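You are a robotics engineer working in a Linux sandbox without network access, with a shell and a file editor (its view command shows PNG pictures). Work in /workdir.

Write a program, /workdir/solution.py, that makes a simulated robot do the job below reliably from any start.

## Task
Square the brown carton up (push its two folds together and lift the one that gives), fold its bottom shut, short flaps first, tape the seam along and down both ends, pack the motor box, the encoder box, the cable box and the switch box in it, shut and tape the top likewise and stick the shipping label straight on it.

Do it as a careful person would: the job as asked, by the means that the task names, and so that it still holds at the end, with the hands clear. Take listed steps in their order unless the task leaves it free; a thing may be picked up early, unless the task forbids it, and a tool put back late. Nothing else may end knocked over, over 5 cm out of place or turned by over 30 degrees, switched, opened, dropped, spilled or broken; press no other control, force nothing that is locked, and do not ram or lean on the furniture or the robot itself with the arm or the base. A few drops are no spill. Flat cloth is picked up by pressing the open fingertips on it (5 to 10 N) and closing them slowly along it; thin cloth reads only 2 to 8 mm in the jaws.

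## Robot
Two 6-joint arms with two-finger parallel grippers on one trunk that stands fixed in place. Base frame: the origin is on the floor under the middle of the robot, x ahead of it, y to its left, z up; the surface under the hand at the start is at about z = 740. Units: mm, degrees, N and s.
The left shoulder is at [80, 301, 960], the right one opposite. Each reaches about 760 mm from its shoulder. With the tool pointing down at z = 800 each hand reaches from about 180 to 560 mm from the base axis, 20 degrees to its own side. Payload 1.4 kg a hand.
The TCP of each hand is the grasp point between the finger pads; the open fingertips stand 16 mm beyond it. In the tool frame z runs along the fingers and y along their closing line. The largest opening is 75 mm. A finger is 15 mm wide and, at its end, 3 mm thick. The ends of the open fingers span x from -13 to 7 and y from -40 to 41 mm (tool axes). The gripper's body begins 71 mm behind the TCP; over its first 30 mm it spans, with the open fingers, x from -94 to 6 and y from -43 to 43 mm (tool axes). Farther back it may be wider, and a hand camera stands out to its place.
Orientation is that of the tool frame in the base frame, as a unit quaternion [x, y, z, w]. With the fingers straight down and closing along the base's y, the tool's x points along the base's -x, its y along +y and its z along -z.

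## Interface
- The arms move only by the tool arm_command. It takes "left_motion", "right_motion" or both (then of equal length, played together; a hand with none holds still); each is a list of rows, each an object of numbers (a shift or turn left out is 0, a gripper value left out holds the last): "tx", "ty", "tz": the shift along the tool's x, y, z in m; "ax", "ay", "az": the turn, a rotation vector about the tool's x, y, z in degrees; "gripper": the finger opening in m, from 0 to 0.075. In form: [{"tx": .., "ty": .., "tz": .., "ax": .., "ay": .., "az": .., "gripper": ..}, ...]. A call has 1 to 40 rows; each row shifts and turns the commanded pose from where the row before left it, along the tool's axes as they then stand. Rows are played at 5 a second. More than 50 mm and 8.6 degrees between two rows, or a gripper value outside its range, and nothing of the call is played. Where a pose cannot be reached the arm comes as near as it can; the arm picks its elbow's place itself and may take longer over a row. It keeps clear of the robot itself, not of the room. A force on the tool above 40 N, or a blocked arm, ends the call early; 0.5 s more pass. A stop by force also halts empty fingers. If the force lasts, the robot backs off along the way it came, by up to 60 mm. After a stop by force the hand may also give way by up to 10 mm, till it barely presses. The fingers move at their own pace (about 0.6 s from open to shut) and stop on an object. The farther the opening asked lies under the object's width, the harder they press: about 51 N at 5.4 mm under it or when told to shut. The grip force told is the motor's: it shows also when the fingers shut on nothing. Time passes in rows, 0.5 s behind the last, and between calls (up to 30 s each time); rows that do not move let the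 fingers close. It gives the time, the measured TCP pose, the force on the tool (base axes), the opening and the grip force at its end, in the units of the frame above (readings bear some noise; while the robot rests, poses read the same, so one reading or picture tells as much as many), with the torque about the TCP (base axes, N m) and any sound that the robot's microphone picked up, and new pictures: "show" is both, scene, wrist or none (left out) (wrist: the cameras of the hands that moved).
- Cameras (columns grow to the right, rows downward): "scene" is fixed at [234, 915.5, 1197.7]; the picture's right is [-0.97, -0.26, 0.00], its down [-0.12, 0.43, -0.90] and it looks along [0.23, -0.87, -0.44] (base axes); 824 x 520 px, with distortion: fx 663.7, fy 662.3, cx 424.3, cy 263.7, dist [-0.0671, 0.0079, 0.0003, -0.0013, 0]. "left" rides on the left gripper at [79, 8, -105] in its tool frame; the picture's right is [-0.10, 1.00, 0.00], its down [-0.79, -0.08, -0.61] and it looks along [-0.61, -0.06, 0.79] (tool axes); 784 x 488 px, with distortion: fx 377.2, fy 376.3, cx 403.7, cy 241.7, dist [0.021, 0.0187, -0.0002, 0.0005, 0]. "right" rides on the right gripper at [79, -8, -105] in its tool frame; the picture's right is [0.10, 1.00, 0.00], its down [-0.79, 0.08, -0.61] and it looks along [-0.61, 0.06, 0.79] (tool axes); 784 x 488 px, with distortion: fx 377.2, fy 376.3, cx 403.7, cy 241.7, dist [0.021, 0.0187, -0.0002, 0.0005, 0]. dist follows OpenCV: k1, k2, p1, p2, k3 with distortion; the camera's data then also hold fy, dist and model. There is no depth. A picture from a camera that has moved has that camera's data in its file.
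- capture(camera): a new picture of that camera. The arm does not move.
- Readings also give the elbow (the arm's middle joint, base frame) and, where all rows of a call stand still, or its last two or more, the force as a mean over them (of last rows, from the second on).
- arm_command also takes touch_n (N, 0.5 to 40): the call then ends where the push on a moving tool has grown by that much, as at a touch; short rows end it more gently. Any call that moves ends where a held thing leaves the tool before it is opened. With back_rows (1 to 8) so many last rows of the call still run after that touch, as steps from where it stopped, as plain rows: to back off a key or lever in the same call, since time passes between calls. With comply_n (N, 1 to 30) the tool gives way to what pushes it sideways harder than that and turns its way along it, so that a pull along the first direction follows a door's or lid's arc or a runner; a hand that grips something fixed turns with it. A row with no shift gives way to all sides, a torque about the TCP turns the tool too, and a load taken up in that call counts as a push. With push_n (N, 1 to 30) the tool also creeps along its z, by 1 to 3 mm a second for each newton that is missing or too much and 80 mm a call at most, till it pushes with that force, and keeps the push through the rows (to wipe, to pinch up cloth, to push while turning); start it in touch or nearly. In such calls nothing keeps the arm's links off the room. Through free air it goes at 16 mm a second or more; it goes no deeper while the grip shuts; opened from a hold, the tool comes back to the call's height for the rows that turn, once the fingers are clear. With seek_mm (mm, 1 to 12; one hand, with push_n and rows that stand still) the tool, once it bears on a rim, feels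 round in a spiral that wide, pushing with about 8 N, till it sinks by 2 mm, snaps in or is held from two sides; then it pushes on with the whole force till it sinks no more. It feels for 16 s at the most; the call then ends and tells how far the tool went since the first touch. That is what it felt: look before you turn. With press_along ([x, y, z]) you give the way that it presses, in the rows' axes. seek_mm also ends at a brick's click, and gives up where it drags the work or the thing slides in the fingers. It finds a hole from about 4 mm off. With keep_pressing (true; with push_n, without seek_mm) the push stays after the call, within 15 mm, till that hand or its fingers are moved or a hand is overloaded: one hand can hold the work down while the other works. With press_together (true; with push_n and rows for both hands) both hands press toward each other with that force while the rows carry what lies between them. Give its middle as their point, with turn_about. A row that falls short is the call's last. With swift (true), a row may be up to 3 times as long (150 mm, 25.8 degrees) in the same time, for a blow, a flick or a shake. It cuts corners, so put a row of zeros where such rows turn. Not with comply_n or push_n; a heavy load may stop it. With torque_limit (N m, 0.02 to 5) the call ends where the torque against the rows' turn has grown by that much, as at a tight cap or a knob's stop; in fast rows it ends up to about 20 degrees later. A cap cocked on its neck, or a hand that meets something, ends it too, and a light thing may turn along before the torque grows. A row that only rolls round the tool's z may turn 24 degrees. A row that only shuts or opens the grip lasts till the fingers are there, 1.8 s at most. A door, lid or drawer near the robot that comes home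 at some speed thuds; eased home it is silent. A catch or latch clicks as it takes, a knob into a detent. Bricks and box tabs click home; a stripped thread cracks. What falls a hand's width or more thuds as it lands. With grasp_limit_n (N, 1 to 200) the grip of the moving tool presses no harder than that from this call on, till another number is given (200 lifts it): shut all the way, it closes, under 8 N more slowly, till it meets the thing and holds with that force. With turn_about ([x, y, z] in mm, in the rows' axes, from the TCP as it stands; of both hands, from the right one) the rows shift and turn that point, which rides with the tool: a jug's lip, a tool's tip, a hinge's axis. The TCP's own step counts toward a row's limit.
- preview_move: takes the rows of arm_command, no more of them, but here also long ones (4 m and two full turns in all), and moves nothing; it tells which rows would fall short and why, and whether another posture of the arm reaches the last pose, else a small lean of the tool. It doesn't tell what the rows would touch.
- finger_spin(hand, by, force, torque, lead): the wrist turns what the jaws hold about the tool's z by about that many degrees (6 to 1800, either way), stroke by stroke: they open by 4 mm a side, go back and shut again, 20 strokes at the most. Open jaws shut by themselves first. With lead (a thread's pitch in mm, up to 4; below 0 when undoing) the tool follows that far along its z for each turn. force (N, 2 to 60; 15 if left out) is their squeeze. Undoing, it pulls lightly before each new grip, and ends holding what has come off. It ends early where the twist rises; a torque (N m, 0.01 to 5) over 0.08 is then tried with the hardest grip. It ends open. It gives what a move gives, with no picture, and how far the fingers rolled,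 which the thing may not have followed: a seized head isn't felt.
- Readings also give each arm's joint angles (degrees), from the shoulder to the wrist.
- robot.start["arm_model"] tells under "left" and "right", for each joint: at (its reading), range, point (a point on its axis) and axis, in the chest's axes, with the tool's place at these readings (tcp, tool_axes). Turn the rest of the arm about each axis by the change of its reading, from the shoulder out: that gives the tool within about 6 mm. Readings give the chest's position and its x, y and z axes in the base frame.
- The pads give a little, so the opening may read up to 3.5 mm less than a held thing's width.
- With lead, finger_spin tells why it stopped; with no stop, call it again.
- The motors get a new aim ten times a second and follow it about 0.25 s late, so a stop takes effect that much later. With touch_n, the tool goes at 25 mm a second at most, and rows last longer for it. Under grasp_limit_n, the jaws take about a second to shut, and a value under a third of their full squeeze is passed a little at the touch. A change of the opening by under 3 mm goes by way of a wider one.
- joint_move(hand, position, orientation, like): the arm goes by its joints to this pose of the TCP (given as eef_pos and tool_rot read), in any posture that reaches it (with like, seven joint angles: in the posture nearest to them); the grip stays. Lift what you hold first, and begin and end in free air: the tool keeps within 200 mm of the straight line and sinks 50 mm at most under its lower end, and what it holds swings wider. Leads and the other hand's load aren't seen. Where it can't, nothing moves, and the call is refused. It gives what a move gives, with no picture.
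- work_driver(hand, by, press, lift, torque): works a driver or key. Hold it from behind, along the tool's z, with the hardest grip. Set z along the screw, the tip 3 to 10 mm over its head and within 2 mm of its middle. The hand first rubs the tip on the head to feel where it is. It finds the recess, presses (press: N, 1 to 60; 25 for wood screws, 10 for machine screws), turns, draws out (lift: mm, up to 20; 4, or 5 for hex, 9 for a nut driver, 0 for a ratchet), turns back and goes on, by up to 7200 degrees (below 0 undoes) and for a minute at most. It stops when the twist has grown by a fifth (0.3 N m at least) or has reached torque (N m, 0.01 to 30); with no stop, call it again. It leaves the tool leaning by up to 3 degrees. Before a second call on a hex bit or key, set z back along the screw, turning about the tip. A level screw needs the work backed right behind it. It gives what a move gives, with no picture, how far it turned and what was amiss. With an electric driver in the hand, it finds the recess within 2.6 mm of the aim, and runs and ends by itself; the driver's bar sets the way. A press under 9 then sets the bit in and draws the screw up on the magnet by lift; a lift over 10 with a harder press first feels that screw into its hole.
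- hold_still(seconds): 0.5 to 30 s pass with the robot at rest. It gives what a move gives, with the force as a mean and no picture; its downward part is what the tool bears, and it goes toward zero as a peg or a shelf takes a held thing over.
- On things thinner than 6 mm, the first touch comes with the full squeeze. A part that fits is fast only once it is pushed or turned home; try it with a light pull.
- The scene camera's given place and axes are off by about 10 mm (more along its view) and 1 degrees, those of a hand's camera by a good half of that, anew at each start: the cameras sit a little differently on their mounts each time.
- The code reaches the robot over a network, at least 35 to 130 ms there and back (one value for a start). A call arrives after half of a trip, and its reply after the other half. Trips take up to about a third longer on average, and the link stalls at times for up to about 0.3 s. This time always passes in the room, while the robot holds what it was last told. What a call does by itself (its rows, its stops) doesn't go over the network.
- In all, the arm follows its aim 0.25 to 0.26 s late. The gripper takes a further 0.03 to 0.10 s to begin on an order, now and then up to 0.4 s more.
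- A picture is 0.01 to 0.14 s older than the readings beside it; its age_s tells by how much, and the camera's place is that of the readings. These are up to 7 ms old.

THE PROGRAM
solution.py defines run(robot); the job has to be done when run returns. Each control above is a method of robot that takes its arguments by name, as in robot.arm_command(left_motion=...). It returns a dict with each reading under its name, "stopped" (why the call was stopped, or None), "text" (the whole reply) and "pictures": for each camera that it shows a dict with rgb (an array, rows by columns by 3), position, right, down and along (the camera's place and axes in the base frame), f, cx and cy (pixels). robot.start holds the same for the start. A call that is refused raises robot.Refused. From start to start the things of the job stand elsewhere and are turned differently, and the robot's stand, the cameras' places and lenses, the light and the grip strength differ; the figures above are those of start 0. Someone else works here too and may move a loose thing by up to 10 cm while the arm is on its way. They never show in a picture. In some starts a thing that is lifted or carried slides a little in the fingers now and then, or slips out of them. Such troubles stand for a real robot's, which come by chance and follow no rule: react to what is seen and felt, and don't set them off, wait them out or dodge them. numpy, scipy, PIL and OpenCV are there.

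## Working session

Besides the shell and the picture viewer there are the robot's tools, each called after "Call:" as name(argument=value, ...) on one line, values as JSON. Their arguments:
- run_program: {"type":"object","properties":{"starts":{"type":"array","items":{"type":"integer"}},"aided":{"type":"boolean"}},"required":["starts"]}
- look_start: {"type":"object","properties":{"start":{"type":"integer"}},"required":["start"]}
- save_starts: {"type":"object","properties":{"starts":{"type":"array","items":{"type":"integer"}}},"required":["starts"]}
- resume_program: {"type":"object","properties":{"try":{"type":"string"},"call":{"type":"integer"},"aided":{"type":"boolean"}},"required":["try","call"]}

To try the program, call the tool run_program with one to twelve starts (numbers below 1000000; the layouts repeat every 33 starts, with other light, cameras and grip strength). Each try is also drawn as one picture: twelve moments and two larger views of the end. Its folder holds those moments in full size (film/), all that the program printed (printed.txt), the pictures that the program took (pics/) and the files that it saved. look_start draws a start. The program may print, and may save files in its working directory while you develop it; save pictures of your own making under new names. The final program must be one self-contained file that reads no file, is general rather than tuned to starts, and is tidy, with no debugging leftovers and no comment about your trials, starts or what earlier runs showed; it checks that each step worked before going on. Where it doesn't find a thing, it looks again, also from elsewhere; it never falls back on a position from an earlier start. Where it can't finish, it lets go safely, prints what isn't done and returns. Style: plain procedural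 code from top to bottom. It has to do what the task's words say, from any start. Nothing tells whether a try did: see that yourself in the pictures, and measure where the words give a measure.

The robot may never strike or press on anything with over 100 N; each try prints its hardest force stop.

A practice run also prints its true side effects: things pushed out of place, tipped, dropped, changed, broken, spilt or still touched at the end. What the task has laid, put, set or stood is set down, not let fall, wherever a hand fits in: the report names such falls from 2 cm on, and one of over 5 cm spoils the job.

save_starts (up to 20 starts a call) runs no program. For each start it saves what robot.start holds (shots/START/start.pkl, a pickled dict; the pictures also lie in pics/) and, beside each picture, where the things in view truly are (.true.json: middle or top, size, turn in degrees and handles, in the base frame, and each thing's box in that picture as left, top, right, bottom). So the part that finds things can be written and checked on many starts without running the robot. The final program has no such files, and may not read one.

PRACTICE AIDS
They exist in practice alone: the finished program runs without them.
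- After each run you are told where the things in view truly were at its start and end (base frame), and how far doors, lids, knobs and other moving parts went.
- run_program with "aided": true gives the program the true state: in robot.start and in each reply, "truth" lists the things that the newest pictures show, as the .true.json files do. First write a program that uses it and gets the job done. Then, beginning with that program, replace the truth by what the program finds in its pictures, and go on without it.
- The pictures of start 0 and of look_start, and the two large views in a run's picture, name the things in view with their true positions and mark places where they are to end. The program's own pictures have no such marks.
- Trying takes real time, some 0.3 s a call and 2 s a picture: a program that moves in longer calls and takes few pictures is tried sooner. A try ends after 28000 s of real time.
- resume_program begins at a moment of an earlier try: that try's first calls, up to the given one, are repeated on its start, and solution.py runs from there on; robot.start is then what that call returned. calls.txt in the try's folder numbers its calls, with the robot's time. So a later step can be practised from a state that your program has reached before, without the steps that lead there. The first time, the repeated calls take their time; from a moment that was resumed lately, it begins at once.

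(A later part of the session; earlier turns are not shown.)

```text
truly, parts that move: brown carton back bottom flap turns from 90 (shut) to 0 (open) degrees: 0 at the start, 0 to 90.4 on the way, 90.4 at the end; brown carton back wall turns from 90 (shut) to 0 (open) degrees: 178 at the start, 45 to 178 on the way, 91.9 at the end; brown carton front bottom flap turns from 90 (shut) to 0 (open) degrees: 0 at the start, 0 to 90.4 on the way, 90.3 at the end; brown carton left bottom flap turns from 90 (shut) to 0 (open) degrees: 0 at the start, 0 to 155 on the way, 92.3 at the end; brown carton back top flap turns from 90 (shut) to 0 (open) degrees: 0 at the start, -1.9 to 13 on the way, 2.1 at the end; brown carton left wall turns from 90 (shut) to 0 (open) degrees: 2 at the start, 2 to 135 on the way, 88.1 at the end; brown carton front top flap turns from 90 (shut) to 0 (open) degrees: 0 at the start, -8.8 to 2.8 on the way, 1.8 at the end; brown carton left top flap turns from 90 (shut) to 0 (open) degrees: 0 at the start, 0 to 0 on the way, -0 at the end
Trouble: no tape went on the right end and the right half of the seam and the left half of the seam and the left end.
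Trouble: a move was stopped: stopped in row 1 (right hand): the held thing left the tool; the commanded pose is now the measured one.
Trouble: no tape went on the right end.
Trouble: no tape went on the right end.
Not done: shutting and taping the bottom; sliding the carton back; turning it on its side; turning it upright; packing the motor box; packing the encoder box; packing the cable box; packing the switch box; folding the short top flaps; shutting and taping the top; putting the tape gun back; sliding the carton back; taking the label; laying it on the carton; pressing it down; clearing the hands.

start 42: the program ran to its end; ended at 955 s after 444 calls; force stops 0; side effects: none; picture: runs/104_start42/film.png
truly, at the start (base frame, mm): brown carton middle [374.0, 89.0, 742.0], turned -96.0 degrees; motor box middle [288.0, 292.0, 760.0], turned 92.0 degrees; brown carton inside top [330.0, 94.0, 828.0], turned -96.0 degrees; encoder box middle [528.0, 293.0, 757.0], turned 171.0 degrees; cable box middle [389.0, 352.0, 754.0], turned 86.0 degrees; switch box middle [692.0, 279.0, 755.0], turned 5.0 degrees; shipping label middle [726.0, -396.0, 815.0], turned -63.0 degrees; brown carton back bottom flap middle [262.0, -69.0, 752.0], turned to 0.0 degrees (shut 90.0, open 0.0); brown carton back wall middle [355.0, -80.0, 752.0], turned to 178.0 degrees (shut 90.0, open 0.0); brown carton right bottom flap middle [262.0, -104.0, 745.0], turned to -0.0 degrees (shut 90.0, open 0.0); brown carton right wall middle [351.0, -115.0, 745.0], turned to 2.0 degrees (shut 90.0, open 0.0); brown carton front bottom flap middle [281.0, 100.0, 742.0], turned to 0.0 degrees (shut 90.0, open 0.0); brown carton left bottom flap middle [289.0,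 134.0, 749.0], turned to 0.0 degrees (shut 90.0, open 0.0); tennis ball middle [400.0, 494.0, 777.0], turned -92.0 degrees; brown carton back top flap middle [448.0, -90.0, 752.0], turned to 0.0 degrees (shut 90.0, open 0.0); brown carton left wall middle [378.0, 124.0, 749.0], turned to 2.0 degrees (shut 90.0, open 0.0)
truly, at the end (base frame, mm): brown carton middle [494.0, 21.0, 792.0], turned -91.0 degrees; shipping label middle [368.0, 18.0, 845.0], turned 0.0 degrees; brown carton left top flap middle [409.0, 98.0, 839.0], turned to 89.9 degrees (shut 90.0, open 0.0); tennis ball middle [400.0, 494.0, 777.0], turned -92.0 degrees; brown carton left wall middle [408.0, 141.0, 792.0], turned to 87.9 degrees (shut 90.0, open 0.0); red tape gun middle [458.0, -399.0, 769.0], turned 10.0 degrees; brown carton right top flap middle [404.0, -59.0, 839.0], turned to 89.9 degrees (shut 90.0, open 0.0); brown carton right wall middle [405.0, -103.0, 792.0], turned to 87.9 degrees (shut 90.0, open 0.0); white dish middle [400.0, 494.0, 751.0], turned -92.0 degrees; brown carton back top flap middle [363.0, 17.0, 843.0], turned to 90.1 degrees (shut 90.0, open 0.0); brown carton left bottom flap middle [409.0, 98.0, 745.0], turned to 89.7 degrees (shut 90.0, open 0.0); brown carton back wall middle [320.0, 17.0, 792.0], turned to 92.1 degrees (shut 90.0, open 0.0); brown carton front top flap middle [450.0, 22.0, 843.0], turned to 90.1 degrees (shut 90.0, open 0.0); brown carton right bottom flap middle [404.0, -59.0, 745.0], turned to 89.7 degrees (shut 90.0, open 0.0); brown carton back bottom flap middle [363.0, 17.0, 742.0], turned to 90.0 degrees (shut 90.0, open 0.0)
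truly, parts that move: brown carton back bottom flap turns from 90 (shut) to 0 (open) degrees: 0 at the start, 0 to 90.3 on the way, 90 at the end; brown carton back wall turns from 90 (shut) to 0 (open) degrees: 178 at the start, 45 to 178 on the way, 92.1 at the end; brown carton right bottom flap turns from 90 (shut) to 0 (open) degrees: -0 at the start, -0 to 152.1 on the way, 89.7 at the end; brown carton right wall turns from 90 (shut) to 0 (open) degrees: 2 at the start, 2 to 135 on the way, 87.9 at the end; brown carton front bottom flap turns from 90 (shut) to 0 (open) degrees: 0 at the start, 0 to 90.3 on the way, 90 at the end; brown carton left bottom flap turns from 90 (shut) to 0 (open) degrees: 0 at the start, 0 to 150.8 on the way, 89.7 at the end; brown carton back top flap turns from 90 (shut) to 0 (open) degrees: 0 at the start, -0.9 to 90.4 on the way, 90.1 at the end; brown carton left wall turns from 90 (shut) to 0 (open) degrees: 2 at the start, 2 to 135 on the way, 87.9 at the end
Trouble: no tape went on the left end.
The carton is packed, taped and labelled.

start 44: the program ran to its end; ended at 899 s after 438 calls; force stops 0; side effects: none; picture: runs/104_start44/film.png
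truly, at the start (base frame, mm): brown carton middle [430.0, 155.0, 742.0], turned -90.0 degrees; motor box middle [372.0, 340.0, 760.0], turned -24.0 degrees; brown carton inside top [385.0, 155.0, 828.0], turned -90.0 degrees; encoder box middle [679.0, 442.0, 757.0], turned -167.0 degrees; cable box middle [646.0, 346.0, 754.0], turned -10.0 degrees; switch box middle [500.0, 509.0, 755.0], turned -127.0 degrees; shipping label middle [625.0, -285.0, 815.0], turned -90.0 degrees; brown carton back bottom flap middle [336.0, -15.0, 752.0], turned to 0.0 degrees (shut 90.0, open 0.0); brown carton right bottom flap middle [340.0, -50.0, 745.0], turned to -0.0 degrees (shut 90.0, open 0.0); brown carton back wall middle [430.0, -15.0, 752.0], turned to 178.0 degrees (shut 90.0, open 0.0); brown carton left bottom flap middle [340.0, 190.0, 749.0], turned to 0.0 degrees (shut 90.0, open 0.0); brown carton front bottom flap middle [336.0, 155.0, 742.0], turned to 0.0 degrees (shut 90.0, open 0.0); brown carton left wall middle [430.0, 190.0, 749.0], turned to 2.0 degrees (shut 90.0, open 0.0); brown carton back top flap middle [524.0, -15.0, 752.0], turned to 0.0 degrees (shut 90.0, open 0.0); brown carton left top flap middle [520.0, 190.0, 749.0], turned to 0.0 degrees (shut 90.0, open 0.0); brown carton front top flap middle [524.0, 155.0, 742.0], turned to 0.0 degrees (shut 90.0, open 0.0)
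truly, at the end (base frame, mm): brown carton middle [494.0, 21.0, 792.0], turned -92.0 degrees; shipping label middle [361.0, 16.0, 845.0], turned -1.0 degrees; red tape gun middle [391.0, -311.0, 769.0], turned 11.0 degrees; brown carton left top flap middle [411.0, 98.0, 839.0], turned to 89.9 degrees (shut 90.0, open 0.0); brown carton left wall middle [411.0, 142.0, 792.0], turned to 87.8 degrees (shut 90.0, open 0.0); tennis ball middle [360.0, 550.0, 777.0], turned -90.0 degrees; brown carton right wall middle [404.0, -102.0, 792.0], turned to 87.8 degrees (shut 90.0, open 0.0); brown carton right top flap middle [404.0, -59.0, 839.0], turned to 89.9 degrees (shut 90.0, open 0.0); white dish middle [360.0, 550.0, 751.0], turned -90.0 degrees; brown carton back top flap middle [364.0, 18.0, 843.0], turned to 90.0 degrees (shut 90.0, open 0.0); brown carton back wall middle [321.0, 19.0, 792.0], turned to 92.2 degrees (shut 90.0, open 0.0); brown carton front top flap middle [451.0, 22.0, 843.0], turned to 90.1 degrees (shut 90.0, open 0.0)
truly, parts that move: brown carton back bottom flap turns from 90 (shut) to 0 (open) degrees: 0 at the start, 0 to 90.3 on the way, 90 at the end; brown carton right bottom flap turns from 90 (shut) to 0 (open) degrees: -0 at the start, -0 to 150.7 on the way, 89.7 at the end; brown carton back wall turns from 90 (shut) to 0 (open) degrees: 178 at the start, 45 to 178 on the way, 92.2 at the end; brown carton left bottom flap turns from 90 (shut) to 0 (open) degrees: 0 at the start, 0 to 149.3 on the way, 89.7 at the end; brown carton front bottom flap turns from 90 (shut) to 0 (open) degrees: 0 at the start, 0 to 90.3 on the way, 90 at the end; brown carton left wall turns from 90 (shut) to 0 (open) degrees: 2 at the start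, 2 to 135 on the way, 87.8 at the end; brown carton back top flap turns from 90 (shut) to 0 (open) degrees: 0 at the start, -1.5 to 90.4 on the way, 90 at the end; brown carton left top flap turns from 90 (shut) to 0 (open) degrees: 0 at the start, 0 to 146.8 on the way, 89.9 at the end
Trouble: an arm could not go where it was sent.
The carton is packed, taped and labelled.

start 46: the program ran to its end; ended at 813 s after 415 calls; force stops 0; side effects: none; picture: runs/104_start46/film.png
truly, at the start (base frame, mm): brown carton middle [480.0, 5.0, 742.0], turned -90.0 degrees; motor box middle [383.0, 212.0, 760.0], turned -75.0 degrees; brown carton inside top [435.0, 5.0, 828.0], turned -90.0 degrees; encoder box middle [717.0, 323.0, 757.0], turned 171.0 degrees; cable box middle [593.0, 239.0, 754.0], turned 8.0 degrees; switch box middle [693.0, 21.0, 755.0], turned 166.0 degrees; shipping label middle [675.0, -435.0, 815.0], turned -90.0 degrees; brown carton back bottom flap middle [386.0, -165.0, 752.0], turned to 0.0 degrees (shut 90.0, open 0.0); brown carton front bottom flap middle [386.0, 5.0, 742.0], turned to 0.0 degrees (shut 90.0, open 0.0); brown carton left bottom flap middle [390.0, 40.0, 749.0], turned to 0.0 degrees (shut 90.0, open 0.0); tennis ball middle [410.0, 400.0, 777.0], turned -90.0 degrees; brown carton right bottom flap middle [390.0, -200.0, 745.0], turned to -0.0 degrees (shut 90.0, open 0.0); brown carton back wall middle [480.0, -165.0, 752.0], turned to 178.0 degrees (shut 90.0, open 0.0); white dish middle [410.0, 400.0, 751.0], turned -90.0 degrees; brown carton left wall middle [480.0, 40.0, 749.0], turned to 2.0 degrees (shut 90.0, open 0.0); brown carton right wall middle [480.0, -200.0, 745.0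], turned to 2.0 degrees (shut 90.0, open 0.0)
truly, at the end (base frame, mm): brown carton middle [512.0, 91.0, 793.0], turned -35.0 degrees; motor box middle [468.0, -27.0, 767.0], turned -38.0 degrees; encoder box middle [521.0, 24.0, 765.0], turned 139.0 degrees; cable box middle [472.0, -15.0, 801.0], turned -39.0 degrees; switch box middle [474.0, -16.0, 830.0], turned -38.0 degrees; shipping label middle [675.0, -435.0, 815.0], turned -90.0 degrees; tennis ball middle [410.0, 400.0, 777.0], turned -90.0 degrees; white dish middle [410.0, 400.0, 751.0], turned -90.0 degrees; red tape gun middle [450.0, -471.0, 769.0], turned 54.0 degrees; brown carton left top flap middle [394.0, 66.0, 836.0], turned to 94.6 degrees (shut 90.0, open 0.0); brown carton left wall middle [360.0, 93.0, 793.0], turned to 92.2 degrees (shut 90.0, open 0.0); brown carton front top flap middle [513.0, 92.0, 886.0], turned to -1.4 degrees (shut 90.0, open 0.0); brown carton back top flap middle [417.0, -31.0, 882.0], turned to 26.7 degrees (shut 90.0, open 0.0); brown carton back wall middle [406.0, -47.0, 792.0], turned to 87.8 degrees (shut 90.0, open 0.0); brown carton left bottom flap middle [394.0, 66.0, 746.0], turned to 89.7 degrees (shut 90.0, open 0.0); brown carton right top flap middle [525.0, -23.0, 847.0], turned to 80.2 degrees (shut 90.0, open 0.0)
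truly, parts that move: brown carton back bottom flap turns from 90 (shut) to 0 (open) degrees: 0 at the start, 0 to 90.3 on the way, 89.9 at the end; brown carton front bottom flap turns from 90 (shut) to 0 (open) degrees: 0 at the start, 0 to 90.3 on the way, 89.9 at the end; brown carton left bottom flap turns from 90 (shut) to 0 (open) degrees: 0 at the start, 0 to 148.8 on the way, 89.7 at the end; brown carton right bottom flap turns from 90 (shut) to 0 (open) degrees: -0 at the start, -0 to 153.9 on the way, 89.7 at the end; brown carton back wall turns from 90 (shut) to 0 (open) degrees: 178 at the start, 45 to 178 on the way, 87.8 at the end; brown carton left wall turns from 90 (shut) to 0 (open) degrees: 2 at the start, 2 to 135 on the way, 92.2 at the end; brown carton right wall turns from 90 (shut) to 0 (open) degrees: 2 at the start, 2 to 135 on the way, 92.2 at the end; brown carton right top flap turns from 90 (shut) to 0 (open) degrees: -0 at the start, -1.1 to 85.6 on the way, 80.2 at the end
Trouble: the long flaps did not go down.
Trouble: the long flaps did not go down.
Trouble: the right hand cannot reach [581. -79. 818.].
Trouble: the right hand cannot reach [582. -78. 818.].
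Not done: shutting and taping the top; putting the tape gun back; sliding the carton back; taking the label; laying it on the carton; pressing it down; clearing the hands.

start 47: the program ran to its end; ended at 387 s after 218 calls; force stops 0; side effects: none; picture: runs/104_start47/film.png
truly, at the start (base frame, mm): brown carton middle [462.0, 21.0, 742.0], turned -102.0 degrees; motor box middle [308.0, 253.0, 760.0], turned 48.0 degrees; brown carton inside top [419.0, 30.0, 828.0], turned -102.0 degrees; encoder box middle [468.0, 280.0, 757.0], turned -88.0 degrees; cable box middle [578.0, 389.0, 754.0], turned 76.0 degrees; switch box middle [552.0, 245.0, 755.0], turned 76.0 degrees; shipping label middle [700.0, -355.0, 815.0], turned -90.0 degrees; brown carton back bottom flap middle [335.0, -126.0, 752.0], turned to 0.0 degrees (shut 90.0, open 0.0); brown carton right bottom flap middle [332.0, -162.0, 745.0], turned to -0.0 degrees (shut 90.0, open 0.0); brown carton left bottom flap middle [381.0, 73.0, 749.0], turned to 0.0 degrees (shut 90.0, open 0.0); brown carton front bottom flap middle [370.0, 40.0, 742.0], turned to 0.0 degrees (shut 90.0, open 0.0); brown carton back wall middle [427.0, -146.0, 752.0], turned to 178.0 degrees (shut 90.0, open 0.0); brown carton left wall middle [469.0, 55.0, 749.0], turned to 2.0 degrees (shut 90.0, open 0.0); tennis ball middle [347.0, 439.0, 777.0], turned -95.0 degrees; white dish middle [347.0, 439.0, 751.0], turned -95.0 degrees; brown carton left top flap middle [557.0, 36.0, 749.0], turned to 0.0 degrees (shut 90.0, open 0.0)
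truly, at the end (base frame, mm): brown carton middle [360.0, -80.0, 876.0], turned -33.0 degrees; motor box middle [325.0, 296.0, 760.0], turned 60.0 degrees; encoder box middle [451.0, 345.0, 757.0], turned 60.0 degrees; cable box middle [578.0, 389.0, 754.0], turned 76.0 degrees; switch box middle [552.0, 245.0, 755.0], turned 76.0 degrees; shipping label middle [700.0, -355.0, 815.0], turned -90.0 degrees; tennis ball middle [347.0, 439.0, 777.0], turned -95.0 degrees; brown carton front bottom flap middle [379.0, -51.0, 953.0], turned to 53.5 degrees (shut 90.0, open 0.0); brown carton left wall middle [308.0, 58.0, 876.0], turned to 87.7 degrees (shut 90.0, open 0.0); brown carton left bottom flap middle [343.0, 33.0, 922.0], turned to 91.1 degrees (shut 90.0, open 0.0); white dish middle [347.0, 439.0, 751.0], turned -95.0 degrees; brown carton back bottom flap middle [441.0, 33.0, 953.0], turned to 53.5 degrees (shut 90.0, open 0.0); brown carton back wall middle [460.0, 62.0, 876.0], turned to 92.3 degrees (shut 90.0, open 0.0); brown carton right bottom flap middle [477.0, -50.0, 921.0], turned to 92.7 degrees (shut 90.0, open 0.0); red tape gun middle [502.0, -403.0, 769.0], turned 54.0 degrees; brown carton front top flap middle [360.0, -79.0, 783.0], turned to 0.9 degrees (shut 90.0, open 0.0)
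truly, parts that move: brown carton back bottom flap turns from 90 (shut) to 0 (open) degrees: 0 at the start, 0 to 90.4 on the way, 53.5 at the end; brown carton right bottom flap turns from 90 (shut) to 0 (open) degrees: -0 at the start, -0 to 155.6 on the way, 92.7 at the end; brown carton left bottom flap turns from 90 (shut) to 0 (open) degrees: 0 at the start, 0 to 152.8 on the way, 91.1 at the end; brown carton front bottom flap turns from 90 (shut) to 0 (open) degrees: 0 at the start, 0 to 90.4 on the way, 53.5 at the end; brown carton back wall turns from 90 (shut) to 0 (open) degrees: 178 at the start, 45 to 178 on the way, 92.3 at the end; brown carton left wall turns from 90 (shut) to 0 (open) degrees: 2 at the start, 2 to 135 on the way, 87.7 at the end; brown carton left top flap turns from 90 (shut) to 0 (open) degrees: 0 at the start, 0 to 0 on the way, 0 at the end; brown carton back top flap turns from 90 (shut) to 0 (open) degrees: 0 at the start, -1.1 to 1.4 on the way, 1.4 at the end
Trouble: an arm could not go where it was sent.
Trouble: 'roll'.
Trouble: 'roll'.
Trouble: 'roll'.
Not done: shutting and taping the bottom; sliding the carton back; turning it on its side; turning it upright; packing the motor box; packing the encoder box; packing the cable box; packing the switch box; folding the short top flaps; shutting and taping the top; putting the tape gun back; sliding the carton back; taking the label; laying it on the carton; pressing it down; clearing the hands.

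start 48: the program ran to its end; ended at 828 s after 392 calls; force stops 0; side effects: none; picture: runs/104_start48/film.png
truly, at the start (base frame, mm): brown carton middle [417.0, 80.0, 742.0], turned -96.0 degrees; motor box middle [267.0, 330.0, 760.0], turned 105.0 degrees; brown carton inside top [372.0, 84.0, 828.0], turned -96.0 degrees; encoder box middle [370.0, 295.0, 757.0], turned 80.0 degrees; cable box middle [698.0, 312.0, 754.0], turned -172.0 degrees; switch box middle [468.0, 389.0, 755.0], turned 143.0 degrees; shipping label middle [689.0, -316.0, 815.0], turned -117.0 degrees; brown carton back bottom flap middle [307.0, -81.0, 752.0], turned to 0.0 degrees (shut 90.0, open 0.0); brown carton front bottom flap middle [323.0, 89.0, 742.0], turned to 0.0 degrees (shut 90.0, open 0.0); brown carton back wall middle [400.0, -90.0, 752.0], turned to 178.0 degrees (shut 90.0, open 0.0); brown carton left bottom flap middle [331.0, 123.0, 749.0], turned to 0.0 degrees (shut 90.0, open 0.0); brown carton left wall middle [420.0, 114.0, 749.0], turned to 2.0 degrees (shut 90.0, open 0.0); brown carton back top flap middle [494.0, -99.0, 752.0], turned to 0.0 degrees (shut 90.0, open 0.0); brown carton front top flap middle [510.0, 70.0, 742.0], turned to 0.0 degrees (shut 90.0, open 0.0); brown carton left top flap middle [510.0, 106.0, 749.0], turned to 0.0 degrees (shut 90.0, open 0.0); tennis ball middle [281.0, 508.0, 777.0], turned -83.0 degrees
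truly, at the end (base frame, mm): brown carton middle [492.0, 18.0, 792.0], turned -94.0 degrees; shipping label middle [360.0, 24.0, 845.0], turned -4.0 degrees; red tape gun middle [363.0, -311.0, 769.0], turned 16.0 degrees; tennis ball middle [281.0, 508.0, 777.0], turned -83.0 degrees; brown carton left top flap middle [412.0, 100.0, 839.0], turned to 89.9 degrees (shut 90.0, open 0.0); brown carton left wall middle [414.0, 143.0, 792.0], turned to 87.7 degrees (shut 90.0, open 0.0); white dish middle [281.0, 508.0, 751.0], turned -83.0 degrees; brown carton right wall middle [397.0, -100.0, 792.0], turned to 87.7 degrees (shut 90.0, open 0.0); brown carton right top flap middle [398.0, -57.0, 839.0], turned to 89.9 degrees (shut 90.0, open 0.0); brown carton back top flap middle [362.0, 21.0, 843.0], turned to 90.0 degrees (shut 90.0, open 0.0); brown carton left bottom flap middle [412.0, 100.0, 745.0], turned to 89.7 degrees (shut 90.0, open 0.0); brown carton back wall middle [319.0, 24.0, 792.0], turned to 92.3 degrees (shut 90.0, open 0.0); brown carton front top flap middle [449.0, 21.0, 843.0], turned to 90.1 degrees (shut 90.0, open 0.0)
truly, parts that move: brown carton back bottom flap turns from 90 (shut) to 0 (open) degrees: 0 at the start, 0 to 90.4 on the way, 90 at the end; brown carton front bottom flap turns from 90 (shut) to 0 (open) degrees: 0 at the start, 0 to 90.4 on the way, 90 at the end; brown carton back wall turns from 90 (shut) to 0 (open) degrees: 178 at the start, 45 to 178 on the way, 92.3 at the end; brown carton left bottom flap turns from 90 (shut) to 0 (open) degrees: 0 at the start, 0 to 155.2 on the way, 89.7 at the end; brown carton left wall turns from 90 (shut) to 0 (open) degrees: 2 at the start, 2 to 135 on the way, 87.7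 at the end; brown carton back top flap turns from 90 (shut) to 0 (open) degrees: 0 at the start, -1.4 to 90.4 on the way, 90 at the end; brown carton front top flap turns from 90 (shut) to 0 (open) degrees: 0 at the start, -1.5 to 90.3 on the way, 90.1 at the end; brown carton left top flap turns from 90 (shut) to 0 (open) degrees: 0 at the start, 0 to 149.7 on the way, 89.9 at the end
The carton is packed, taped and labelled.

start 51: the program ran to its end; ended at 630 s after 315 calls; force stops 0; side effects: none; picture: runs/104_start51/film.png
truly, at the start (base frame, mm): brown carton middle [361.0, -2.0, 742.0], turned -60.0 degrees; motor box middle [443.0, 234.0, 760.0], turned -151.0 degrees; brown carton inside top [323.0, -24.0, 828.0], turned -60.0 degrees; encoder box middle [590.0, 137.0, 757.0], turned 171.0 degrees; cable box middle [601.0, 227.0, 754.0], turned -19.0 degrees; switch box middle [641.0, 449.0, 755.0], turned -29.0 degrees; shipping label middle [660.0, -328.0, 815.0], turned -120.0 degrees; brown carton front bottom flap middle [280.0, -49.0, 742.0], turned to 0.0 degrees (shut 90.0, open 0.0); brown carton left bottom flap middle [266.0, -16.0, 749.0], turned to 0.0 degrees (shut 90.0, open 0.0); tennis ball middle [461.0, 443.0, 777.0], turned -79.0 degrees; brown carton back bottom flap middle [364.0, -196.0, 752.0], turned to 0.0 degrees (shut 90.0, open 0.0); brown carton left wall middle [344.0, 28.0, 749.0], turned to 2.0 degrees (shut 90.0, open 0.0); white dish middle [461.0, 443.0, 751.0], turned -79.0 degrees; blue shorts middle [26.0, 593.0, 766.0], its own corners (two of the hem, then the upper outer ends) [[76.0, 578.0, 741.0], [-6.0, 548.0, 741.0], [-17.0, 605.0, 761.0], [-9.0, 624.0, 741.0]], the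 middle of its top edge [-56.0, 573.0, 759.0], 28% lying open; brown carton right bottom flap middle [385.0, -225.0, 745.0], turned to -0.0 degrees (shut 90.0, open 0.0); brown carton back wall middle [446.0, -150.0, 752.0], turned to 178.0 degrees (shut 90.0, open 0.0)
truly, at the end (base frame, mm): brown carton middle [366.0, -58.0, 876.0], turned -36.0 degrees; brown carton inside top [417.0, 12.0, 921.0], turned -36.0 degrees; shipping label middle [660.0, -328.0, 815.0], turned -120.0 degrees; red tape gun middle [424.0, -417.0, 769.0], turned 56.0 degrees; brown carton left wall middle [320.0, 82.0, 876.0], turned to 88.2 degrees (shut 90.0, open 0.0); brown carton left bottom flap middle [354.0, 56.0, 922.0], turned to 92.2 degrees (shut 90.0, open 0.0); label feeder middle [683.0, -342.0, 777.0], turned -120.0 degrees; brown carton back bottom flap middle [447.0, 44.0, 927.0], turned to 90.0 degrees (shut 90.0, open 0.0); brown carton back wall middle [472.0, 79.0, 876.0], turned to 91.8 degrees (shut 90.0, open 0.0); brown carton left top flap middle [320.0, 82.0, 787.0], turned to 0.0 degrees (shut 90.0, open 0.0); brown carton front bottom flap middle [391.0, -23.0, 927.0], turned to 90.4 degrees (shut 90.0, open 0.0); brown carton back top flap middle [471.0, 78.0, 783.0], turned to 1.2 degrees (shut 90.0, open 0.0); brown carton front top flap middle [365.0, -59.0, 783.0], turned to -1.6 degrees (shut 90.0, open 0.0); brown carton right wall middle [517.0, -61.0, 876.0], turned to 88.2 degrees (shut 90.0, open 0.0); brown carton right top flap middle [517.0, -61.0, 787.0], turned to -0.0 degrees (shut 90.0, open 0.0); brown carton right bottom flap middle [483.0, -35.0, 921.0], turned to 93.1 degrees (shut 90.0, open 0.0)
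truly, parts that move: brown carton front bottom flap turns from 90 (shut) to 0 (open) degrees: 0 at the start, -1.5 to 90.4 on the way, 90.4 at the end; brown carton left bottom flap turns from 90 (shut) to 0 (open) degrees: 0 at the start, 0 to 153.2 on the way, 92.2 at the end; brown carton back bottom flap turns from 90 (shut) to 0 (open) degrees: 0 at the start, -1.5 to 90.4 on the way, 90 at the end; brown carton left wall turns from 90 (shut) to 0 (open) degrees: 2 at the start, 2 to 135 on the way, 88.2 at the end; brown carton right bottom flap turns from 90 (shut) to 0 (open) degrees: -0 at the start, -0 to 156 on the way, 93.1 at the end; brown carton back wall turns from 90 (shut) to 0 (open) degrees: 178 at the start, 45 to 178 on the way, 91.8 at the end; brown carton left top flap turns from 90 (shut) to 0 (open) degrees: 0 at the start, 0 to 0 on the way, 0 at the end; brown carton right top flap turns from 90 (shut) to 0 (open) degrees: -0 at the start, -0 to -0 on the way, -0 at the end
Trouble: an arm could not go where it was sent.
Trouble: an arm could not go where it was sent.
Trouble: an arm could not go where it was sent.
Trouble: an arm could not go where it was sent.
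Not done: shutting and taping the bottom; sliding the carton back; turning it on its side; turning it upright; packing the motor box; packing the encoder box; packing the cable box; packing the switch box; folding the short top flaps; shutting and taping the top; putting the tape gun back; sliding the carton back; taking the label; laying it on the carton; pressing it down; clearing the hands.

start 53: the program ran to its end; ended at 845 s after 409 calls; force stops 0; side effects: none; picture: runs/104_start53/film.png
truly, at the start (base frame, mm): brown carton middle [487.0, 9.0, 742.0], turned -81.0 degrees; motor box middle [364.0, 247.0, 760.0], turned 96.0 degrees; brown carton inside top [443.0, 2.0, 828.0], turned -81.0 degrees; encoder box middle [668.0, 386.0, 757.0], turned -119.0 degrees; cable box middle [640.0, 262.0, 754.0], turned -174.0 degrees; switch box middle [460.0, 190.0, 755.0], turned 19.0 degrees; shipping label middle [739.0, -400.0, 815.0], turned -112.0 degrees; brown carton back bottom flap middle [420.0, -174.0, 752.0], turned to 0.0 degrees (shut 90.0, open 0.0); brown carton front bottom flap middle [394.0, -6.0, 742.0], turned to 0.0 degrees (shut 90.0, open 0.0); blue shorts middle [126.0, 593.0, 766.0], its own corners (two of the hem, then the upper outer ends) [[176.0, 578.0, 741.0], [94.0, 547.0, 741.0], [83.0, 605.0, 761.0], [91.0, 624.0, 741.0]], the middle of its top edge [44.0, 573.0, 759.0], 28% lying open; brown carton right bottom flap middle [429.0, -208.0, 745.0], turned to -0.0 degrees (shut 90.0, open 0.0); brown carton left bottom flap middle [392.0, 30.0, 749.0], turned to 0.0 degrees (shut 90.0, open 0.0); tennis ball middle [492.0, 500.0, 777.0], turned -117.0 degrees; brown carton back wall middle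 [512.0, -159.0, 752.0], turned to 178.0 degrees (shut 90.0, open 0.0); white dish middle [492.0, 500.0, 751.0], turned -117.0 degrees; brown carton right wall middle [518.0, -194.0, 745.0], turned to 2.0 degrees (shut 90.0, open 0.0)
truly, at the end (base frame, mm): brown carton middle [521.0, 24.0, 792.0], turned -93.0 degrees; shipping label middle [393.0, 28.0, 845.0], turned -4.0 degrees; brown carton left top flap middle [440.0, 104.0, 837.0], turned to 93.1 degrees (shut 90.0, open 0.0); brown carton left wall middle [441.0, 147.0, 792.0], turned to 87.8 degrees (shut 90.0, open 0.0); brown carton right wall middle [428.0, -96.0, 792.0], turned to 87.8 degrees (shut 90.0, open 0.0); brown carton right top flap middle [429.0, -53.0, 839.0], turned to 89.9 degrees (shut 90.0, open 0.0); tennis ball middle [492.0, 500.0, 777.0], turned -117.0 degrees; red tape gun middle [509.0, -409.0, 769.0], turned 8.0 degrees; brown carton back top flap middle [391.0, 25.0, 843.0], turned to 90.1 degrees (shut 90.0, open 0.0); white dish middle [492.0, 500.0, 751.0], turned -117.0 degrees; brown carton back wall middle [348.0, 27.0, 792.0], turned to 92.2 degrees (shut 90.0, open 0.0); brown carton left bottom flap middle [440.0, 104.0, 745.0], turned to 89.7 degrees (shut 90.0, open 0.0); brown carton front top flap middle [478.0, 26.0, 843.0], turned to 90.2 degrees (shut 90.0, open 0.0); blue shorts middle [126.0, 593.0, 766.0], its own corners (two of the hem, then the upper outer ends) [[176.0, 578.0, 741.0], [94.0, 547.0, 741.0], [83.0, 605.0, 761.0], [91.0, 624.0, 741.0]], the middle of its top edge [44.0, 573.0, 759.0], 28% lying open; brown carton back bottom flap middle [391.0, 25.0, 742.0], turned to 90.0 degrees (shut 90.0, open 0.0)
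truly, parts that move: brown carton back bottom flap turns from 90 (shut) to 0 (open) degrees: 0 at the start, 0 to 90.4 on the way, 90 at the end; brown carton front bottom flap turns from 90 (shut) to 0 (open) degrees: 0 at the start, 0 to 90.4 on the way, 90 at the end; brown carton right bottom flap turns from 90 (shut) to 0 (open) degrees: -0 at the start, -0 to 155.1 on the way, 89.7 at the end; brown carton left bottom flap turns from 90 (shut) to 0 (open) degrees: 0 at the start, 0 to 154 on the way, 89.7 at the end; brown carton back wall turns from 90 (shut) to 0 (open) degrees: 178 at the start, 45 to 178 on the way, 92.2 at the end; brown carton right wall turns from 90 (shut) to 0 (open) degrees: 2 at the start, 2 to 135 on the way, 87.8 at the end; brown carton back top flap turns from 90 (shut) to 0 (open) degrees: 0 at the start, -1.7 to 90.6 on the way, 90.1 at the end; brown carton right top flap turns from 90 (shut) to 0 (open) degrees: -0 at the start, -0 to 105.6 on the way, 89.9 at the end
The carton is packed, taped and labelled.

start 54: the program ran to its end; ended at 661 s after 312 calls; force stops 0; side effects: none; picture: runs/104_start54/film.png
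truly, at the start (base frame, mm): brown carton middle [467.0, 118.0, 742.0], turned -90.0 degrees; motor box middle [305.0, 279.0, 760.0], turned -170.0 degrees; brown carton inside top [422.0, 118.0, 828.0], turned -90.0 degrees; encoder box middle [437.0, 309.0, 757.0], turned -113.0 degrees; cable box middle [525.0, 335.0, 754.0], turned -89.0 degrees; switch box middle [614.0, 353.0, 755.0], turned -18.0 degrees; shipping label middle [629.0, -349.0, 815.0], turned -78.0 degrees; brown carton back bottom flap middle [374.0, -52.0, 752.0], turned to 0.0 degrees (shut 90.0, open 0.0); brown carton right bottom flap middle [378.0, -87.0, 745.0], turned to -0.0 degrees (shut 90.0, open 0.0); tennis ball middle [375.0, 482.0, 777.0], turned -88.0 degrees; blue shorts middle [26.0, 593.0, 766.0], its own corners (two of the hem, then the upper outer ends) [[76.0, 578.0, 741.0], [-6.0, 548.0, 741.0], [-17.0, 605.0, 761.0], [-9.0, 624.0, 741.0]], the middle of its top edge [-56.0, 573.0, 759.0], 28% lying open; brown carton front bottom flap middle [373.0, 118.0, 742.0], turned to 0.0 degrees (shut 90.0, open 0.0); white dish middle [375.0, 482.0, 751.0], turned -88.0 degrees; brown carton back wall middle [468.0, -52.0, 752.0], turned to 178.0 degrees (shut 90.0, open 0.0); brown carton left bottom flap middle [377.0, 153.0, 749.0], turned to 0.0 degrees (shut 90.0, open 0.0); brown carton right wall middle [468.0, -87.0, 745.0], turned to 2.0 degrees (shut 90.0, open 0.0)
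truly, at the end (base frame, mm): brown carton middle [355.0, -70.0, 876.0], turned -36.0 degrees; motor box middle [305.0, 279.0, 760.0], turned -170.0 degrees; shipping label middle [629.0, -349.0, 815.0], turned -78.0 degrees; red tape gun middle [455.0, -406.0, 769.0], turned 56.0 degrees; label feeder middle [654.0, -343.0, 777.0], turned -78.0 degrees; brown carton left wall middle [310.0, 72.0, 876.0], turned to 89.2 degrees (shut 90.0, open 0.0); brown carton left bottom flap middle [344.0, 46.0, 924.0], turned to 88.7 degrees (shut 90.0, open 0.0); brown carton back bottom flap middle [442.0, 44.0, 957.0], turned to 45.8 degrees (shut 90.0, open 0.0); brown carton back wall middle [460.0, 69.0, 876.0], turned to 90.8 degrees (shut 90.0, open 0.0); brown carton left top flap middle [310.0, 72.0, 787.0], turned to -0.0 degrees (shut 90.0, open 0.0); brown carton right wall middle [506.0, -73.0, 876.0], turned to 89.2 degrees (shut 90.0, open 0.0); brown carton front bottom flap middle [376.0, -42.0, 953.0], turned to 53.8 degrees (shut 90.0, open 0.0); brown carton right top flap middle [506.0, -73.0, 787.0], turned to 0.0 degrees (shut 90.0, open 0.0); brown carton front top flap middle [356.0, -70.0, 783.0], turned to 0.2 degrees (shut 90.0, open 0.0); brown carton back top flap middle [460.0, 68.0, 783.0], turned to 1.7 degrees (shut 90.0, open 0.0); brown carton right bottom flap middle [471.0, -47.0, 922.0], turned to 91.4 degrees (shut 90.0, open 0.0)
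truly, parts that move: brown carton back bottom flap turns from 90 (shut) to 0 (open) degrees: 0 at the start, 0 to 90.3 on the way, 45.8 at the end; brown carton right bottom flap turns from 90 (shut) to 0 (open) degrees: -0 at the start, -0 to 153.3 on the way, 91.4 at the end; brown carton front bottom flap turns from 90 (shut) to 0 (open) degrees: 0 at the start, 0 to 90.9 on the way, 53.8 at the end; brown carton back wall turns from 90 (shut) to 0 (open) degrees: 178 at the start, 45 to 178 on the way, 90.8 at the end; brown carton left bottom flap turns from 90 (shut) to 0 (open) degrees: 0 at the start, 0 to 148.9 on the way, 88.7 at the end; brown carton right wall turns from 90 (shut) to 0 (open) degrees: 2 at the start, 2 to 135 on the way, 89.2 at the end; brown carton left wall turns from 90 (shut) to 0 (open) degrees: 2 at the start, 2 to 135 on the way, 89.2 at the end; brown carton left top flap turns from 90 (shut) to 0 (open) degrees: 0 at the start, 0 to 0 on the way, -0 at the end
Trouble: an arm could not go where it was sent.
Trouble: an arm could not go where it was sent.
Trouble: an arm could not go where it was sent.
Trouble: an arm could not go where it was sent.
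Not done: shutting and taping the bottom; sliding the carton back; turning it on its side; turning it upright; packing the motor box; packing the encoder box; packing the cable box; packing the switch box; folding the short top flaps; shutting and taping the top; putting the tape gun back; sliding the carton back; taking the label; laying it on the carton; pressing it down; clearing the hands.

start 55: the program ran to its end; ended at 820 s after 424 calls; force stops 0; side effects: none; picture: runs/104_start55/film.png
truly, at the start (base frame, mm): brown carton middle [471.0, 25.0, 742.0], turned -65.0 degrees; motor box middle [447.0, 255.0, 760.0], turned 84.0 degrees; brown carton inside top [430.0, 7.0, 828.0], turned -65.0 degrees; encoder box middle [636.0, 341.0, 757.0], turned -117.0 degrees; cable box middle [677.0, 221.0, 754.0], turned 157.0 degrees; switch box middle [574.0, 216.0, 755.0], turned -78.0 degrees; shipping label middle [738.0, -398.0, 815.0], turned -62.0 degrees; brown carton left bottom flap middle [375.0, 20.0, 749.0], turned to 0.0 degrees (shut 90.0, open 0.0); brown carton front bottom flap middle [386.0, -14.0, 742.0], turned to 0.0 degrees (shut 90.0, open 0.0); blue shorts middle [126.0, 593.0, 766.0], its own corners (two of the hem, then the upper outer ends) [[176.0, 578.0, 741.0], [94.0, 548.0, 741.0], [83.0, 605.0, 761.0], [91.0, 624.0, 741.0]], the middle of its top edge [44.0, 573.0, 759.0], 28% lying open; brown carton back bottom flap middle [456.0, -168.0, 752.0], turned to 0.0 degrees (shut 90.0, open 0.0); brown carton left wall middle [456.0, 57.0, 749.0], turned to 2.0 degrees (shut 90.0, open 0.0); tennis ball middle [484.0, 468.0, 777.0], turned -88.0 degrees; brown carton right bottom flap middle [474.0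, -199.0, 745.0], turned to -0.0 degrees (shut 90.0, open 0.0); white dish middle [484.0, 468.0, 751.0], turned -88.0 degrees; brown carton back wall middle [542.0, -129.0, 752.0], turned to 178.0 degrees (shut 90.0, open 0.0)
truly, at the end (base frame, mm): brown carton middle [473.0, 61.0, 792.0], turned -33.0 degrees; shipping label middle [738.0, -398.0, 815.0], turned -62.0 degrees; tennis ball middle [484.0, 468.0, 777.0], turned -88.0 degrees; brown carton back wall middle [383.0, -88.0, 792.0], turned to 92.3 degrees (shut 90.0, open 0.0); brown carton back top flap middle [407.0, -51.0, 843.0], turned to 90.1 degrees (shut 90.0, open 0.0); red tape gun middle [494.0, -401.0, 769.0], turned 11.0 degrees; brown carton left top flap middle [363.0, 31.0, 839.0], turned to 90.3 degrees (shut 90.0, open 0.0); brown carton left wall middle [326.0, 53.0, 792.0], turned to 87.7 degrees (shut 90.0, open 0.0); white dish middle [484.0, 468.0, 751.0], turned -88.0 degrees; brown carton right top flap middle [493.0, -57.0, 839.0], turned to 90.0 degrees (shut 90.0, open 0.0); brown carton front top flap middle [449.0, 25.0, 843.0], turned to 90.3 degrees (shut 90.0, open 0.0); blue shorts middle [126.0, 593.0, 766.0], its own corners (two of the hem, then the upper outer ends) [[176.0, 578.0, 741.0], [94.0, 548.0, 741.0], [83.0, 605.0, 761.0], [91.0, 624.0, 741.0]], the middle of its top edge [44.0, 573.0, 759.0], 28% lying open; brown carton left bottom flap middle [363.0, 31.0, 745.0], turned to 89.8 degrees (shut 90.0, open 0.0); brown carton right wall middle [530.0, -80.0, 792.0], turned to 87.7 degrees (shut 90.0, open 0.0)
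truly, parts that move: brown carton left bottom flap turns from 90 (shut) to 0 (open) degrees: 0 at the start, 0 to 154.2 on the way, 89.8 at the end; brown carton front bottom flap turns from 90 (shut) to 0 (open) degrees: 0 at the start, 0 to 90.4 on the way, 90 at the end; brown carton back bottom flap turns from 90 (shut) to 0 (open) degrees: 0 at the start, 0 to 90.4 on the way, 90 at the end; brown carton left wall turns from 90 (shut) to 0 (open) degrees: 2 at the start, 2 to 135 on the way, 87.7 at the end; brown carton right bottom flap turns from 90 (shut) to 0 (open) degrees: -0 at the start, -0 to 154.8 on the way, 89.7 at the end; brown carton back wall turns from 90 (shut) to 0 (open) degrees: 178 at the start, 45 to 178 on the way, 92.3 at the end; brown carton right wall turns from 90 (shut) to 0 (open) degrees: 2 at the start, 2 to 135 on the way, 87.7 at the end; brown carton left top flap turns from 90 (shut) to 0 (open) degrees: 0 at the start, 0 to 150.6 on the way, 90.3 at the end
Trouble: the right hand cannot reach [ 560. -106.  818.].
Trouble: the right hand cannot reach [ 560. -106.  818.].
Trouble: the right hand cannot reach [ 560. -106.  818.].
Trouble: the right hand cannot reach [ 560. -106.  818.].
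Not done: sliding the carton back; taking the label; laying it on the carton; pressing it down; clearing the hands.
```

```bash
cd /workdir && for s in 40 41 46 47 51 54 55 44 42; do echo "== $s"; grep -E "^(STEP|TROUBLE|NOTE|LOW)" runs/104_start$s/log.txt | cut -c1-170 | tail -n 22; done
```

```text
== 40
STEP 0 finding the things | call 0 t=0.0 rt=0 cpu=0
STEP 1 making room | call 40 t=49.5 rt=123 cpu=13
STEP 2 squaring the carton | call 88 t=115.9 rt=241 cpu=17
STEP 3 turning its bottom up | call 120 t=178.6 rt=354 cpu=20
STEP 4 folding the short bottom flaps | call 129 t=207.2 rt=399 cpu=21
STEP 5 shutting and taping the bottom | call 138 t=223.7 rt=432 cpu=22
STEP 6 sliding the carton back | call 258 t=484.0 rt=963 cpu=31
STEP 7 turning it on its side | call 265 t=503.4 rt=996 cpu=33
STEP 8 turning it upright | call 274 t=530.6 rt=1034 cpu=34
STEP 9 packing the motor box | call 283 t=561.0 rt=1073 cpu=35
STEP 10 packing the encoder box | call 302 t=589.9 rt=1117 cpu=37
STEP 11 packing the cable box | call 318 t=616.8 rt=1162 cpu=39
STEP 12 packing the switch box | call 334 t=645.0 rt=1207 cpu=41
STEP 13 folding the short top flaps | call 350 t=674.6 rt=1254 cpu=43
STEP 14 shutting and taping the top | call 360 t=693.9 rt=1294 cpu=45
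== 41
STEP 0 finding the things | call 0 t=0.0 rt=0 cpu=0
STEP 1 making room | call 37 t=43.3 rt=126 cpu=14
STEP 2 squaring the carton | call 90 t=117.4 rt=254 cpu=17
STEP 3 turning its bottom up | call 123 t=179.3 rt=365 cpu=20
STEP 4 folding the short bottom flaps | call 132 t=207.2 rt=412 cpu=21
STEP 5 shutting and taping the bottom | call 141 t=223.3 rt=444 cpu=22
== 46
STEP 0 finding the things | call 0 t=0.0 rt=0 cpu=0
STEP 1 making room | call 37 t=46.4 rt=126 cpu=13
STEP 2 squaring the carton | call 88 t=131.4 rt=258 cpu=18
STEP 3 turning its bottom up | call 120 t=194.7 rt=370 cpu=21
STEP 4 folding the short bottom flaps | call 129 t=223.7 rt=421 cpu=22
STEP 5 shutting and taping the bottom | call 138 t=241.6 rt=450 cpu=22
STEP 6 sliding the carton back | call 192 t=374.4 rt=731 cpu=28
STEP 7 turning it on its side | call 199 t=395.5 rt=760 cpu=29
STEP 8 turning it upright | call 208 t=423.6 rt=800 cpu=30
STEP 9 packing the motor box | call 217 t=452.9 rt=844 cpu=32
STEP 10 packing the encoder box | call 236 t=484.2 rt=893 cpu=34
STEP 11 packing the cable box | call 266 t=531.0 rt=966 cpu=37
STEP 12 packing the switch box | call 283 t=559.9 rt=1016 cpu=39
STEP 13 folding the short top flaps | call 308 t=602.1 rt=1081 cpu=41
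STEP 14 shutting and taping the top | call 318 t=621.8 rt=1116 cpu=43
== 47
STEP 0 finding the things | call 0 t=0.0 rt=0 cpu=0
STEP 1 making room | call 37 t=46.7 rt=129 cpu=14
STEP 2 squaring the carton | call 75 t=105.7 rt=224 cpu=16
STEP 3 turning its bottom up | call 107 t=170.7 rt=352 cpu=19
STEP 4 folding the short bottom flaps | call 116 t=200.3 rt=396 cpu=20
STEP 5 shutting and taping the bottom | call 125 t=217.4 rt=429 cpu=21
== 51
STEP 0 finding the things | call 0 t=0.0 rt=0 cpu=0
STEP 1 making room | call 37 t=43.7 rt=119 cpu=14
STEP 2 squaring the carton | call 75 t=98.0 rt=210 cpu=17
STEP 3 turning its bottom up | call 107 t=161.3 rt=323 cpu=19
STEP 4 folding the short bottom flaps | call 116 t=190.6 rt=370 cpu=21
STEP 5 shutting and taping the bottom | call 125 t=207.3 rt=403 cpu=21
== 54
STEP 0 finding the things | call 0 t=0.0 rt=0 cpu=0
STEP 1 making room | call 37 t=47.7 rt=129 cpu=14
STEP 2 squaring the carton | call 70 t=97.9 rt=209 cpu=16
STEP 3 turning its bottom up | call 102 t=162.9 rt=324 cpu=19
STEP 4 folding the short bottom flaps | call 111 t=192.2 rt=372 cpu=20
STEP 5 shutting and taping the bottom | call 120 t=209.6 rt=404 cpu=21
== 55
STEP 0 finding the things | call 0 t=0.0 rt=0 cpu=0
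STEP 1 making room | call 37 t=47.4 rt=124 cpu=14
STEP 2 squaring the carton | call 75 t=112.4 rt=225 cpu=17
STEP 3 turning its bottom up | call 107 t=178.2 rt=347 cpu=19
STEP 4 folding the short bottom flaps | call 116 t=207.1 rt=389 cpu=20
STEP 5 shutting and taping the bottom | call 125 t=224.8 rt=423 cpu=21
STEP 6 sliding the carton back | call 179 t=355.8 rt=711 cpu=25
STEP 7 turning it on its side | call 186 t=375.2 rt=749 cpu=27
STEP 8 turning it upright | call 195 t=403.1 rt=789 cpu=28
STEP 9 packing the motor box | call 204 t=432.2 rt=836 cpu=29
STEP 10 packing the encoder box | call 225 t=464.4 rt=889 cpu=31
STEP 11 packing the cable box | call 253 t=514.0 rt=975 cpu=34
STEP 12 packing the switch box | call 284 t=560.9 rt=1054 cpu=36
STEP 13 folding the short top flaps | call 302 t=591.6 rt=1102 cpu=38
STEP 14 shutting and taping the top | call 312 t=611.5 rt=1140 cpu=40
STEP 15 putting the tape gun back | call 369 t=755.3 rt=1429 cpu=45
STEP 16 sliding the carton back | call 382 t=774.1 rt=1459 cpu=46
== 44
STEP 0 finding the things | call 0 t=0.0 rt=0 cpu=0
STEP 1 making room | call 37 t=43.3 rt=116 cpu=12
STEP 2 squaring the carton | call 53 t=69.7 rt=152 cpu=13
STEP 3 turning its bottom up | call 85 t=131.1 rt=267 cpu=16
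STEP 4 folding the short bottom flaps | call 94 t=159.8 rt=308 cpu=17
STEP 5 shutting and taping the bottom | call 103 t=176.0 rt=337 cpu=18
STEP 6 sliding the carton back | call 157 t=305.3 rt=616 cpu=22
STEP 7 turning it on its side | call 164 t=324.8 rt=653 cpu=24
STEP 8 turning it upright | call 173 t=351.9 rt=695 cpu=25
STEP 9 packing the motor box | call 182 t=379.9 rt=737 cpu=26
STEP 10 packing the encoder box | call 197 t=404.5 rt=776 cpu=27
STEP 11 packing the cable box | call 226 t=446.6 rt=850 cpu=30
STEP 12 packing the switch box | call 251 t=480.2 rt=903 cpu=32
STEP 13 folding the short top flaps | call 277 t=515.6 rt=965 cpu=33
STEP 14 shutting and taping the top | call 288 t=536.1 rt=1005 cpu=35
STEP 15 putting the tape gun back | call 391 t=782.7 rt=1491 cpu=44
STEP 16 sliding the carton back | call 404 t=800.8 rt=1513 cpu=45
STEP 17 taking the label | call 410 t=823.1 rt=1544 cpu=47
STEP 18 laying it on the carton | call 420 t=841.0 rt=1565 cpu=48
STEP 19 pressing it down | call 429 t=859.2 rt=1596 cpu=49
STEP 20 clearing the hands | call 435 t=896.2 rt=1645 cpu=50
== 42
STEP 0 finding the things | call 0 t=0.0 rt=0 cpu=0
STEP 1 making room | call 37 t=47.0 rt=122 cpu=13
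STEP 2 squaring the carton | call 65 t=90.6 rt=187 cpu=14
STEP 3 turning its bottom up | call 98 t=155.2 rt=300 cpu=17
STEP 4 folding the short bottom flaps | call 107 t=183.8 rt=341 cpu=18
STEP 5 shutting and taping the bottom | call 116 t=200.8 rt=371 cpu=19
STEP 6 sliding the carton back | call 170 t=332.4 rt=663 cpu=23
STEP 7 turning it on its side | call 177 t=351.9 rt=698 cpu=25
STEP 8 turning it upright | call 186 t=379.6 rt=739 cpu=26
STEP 9 packing the motor box | call 195 t=408.6 rt=782 cpu=27
STEP 10 packing the encoder box | call 210 t=434.7 rt=823 cpu=28
STEP 11 packing the cable box | call 226 t=468.5 rt=877 cpu=30
STEP 12 packing the switch box | call 242 t=501.1 rt=928 cpu=32
STEP 13 folding the short top flaps | call 272 t=546.5 rt=1001 cpu=34
STEP 14 shutting and taping the top | call 282 t=566.3 rt=1037 cpu=36
STEP 15 putting the tape gun back | call 397 t=835.8 rt=1572 cpu=45
STEP 16 sliding the carton back | call 410 t=854.6 rt=1595 cpu=46
STEP 17 taking the label | call 416 t=876.6 rt=1623 cpu=48
STEP 18 laying it on the carton | call 426 t=894.6 rt=1644 cpu=49
STEP 19 pressing it down | call 435 t=914.1 rt=1675 cpu=49
STEP 20 clearing the hands | call 441 t=951.5 rt=1722 cpu=50
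```

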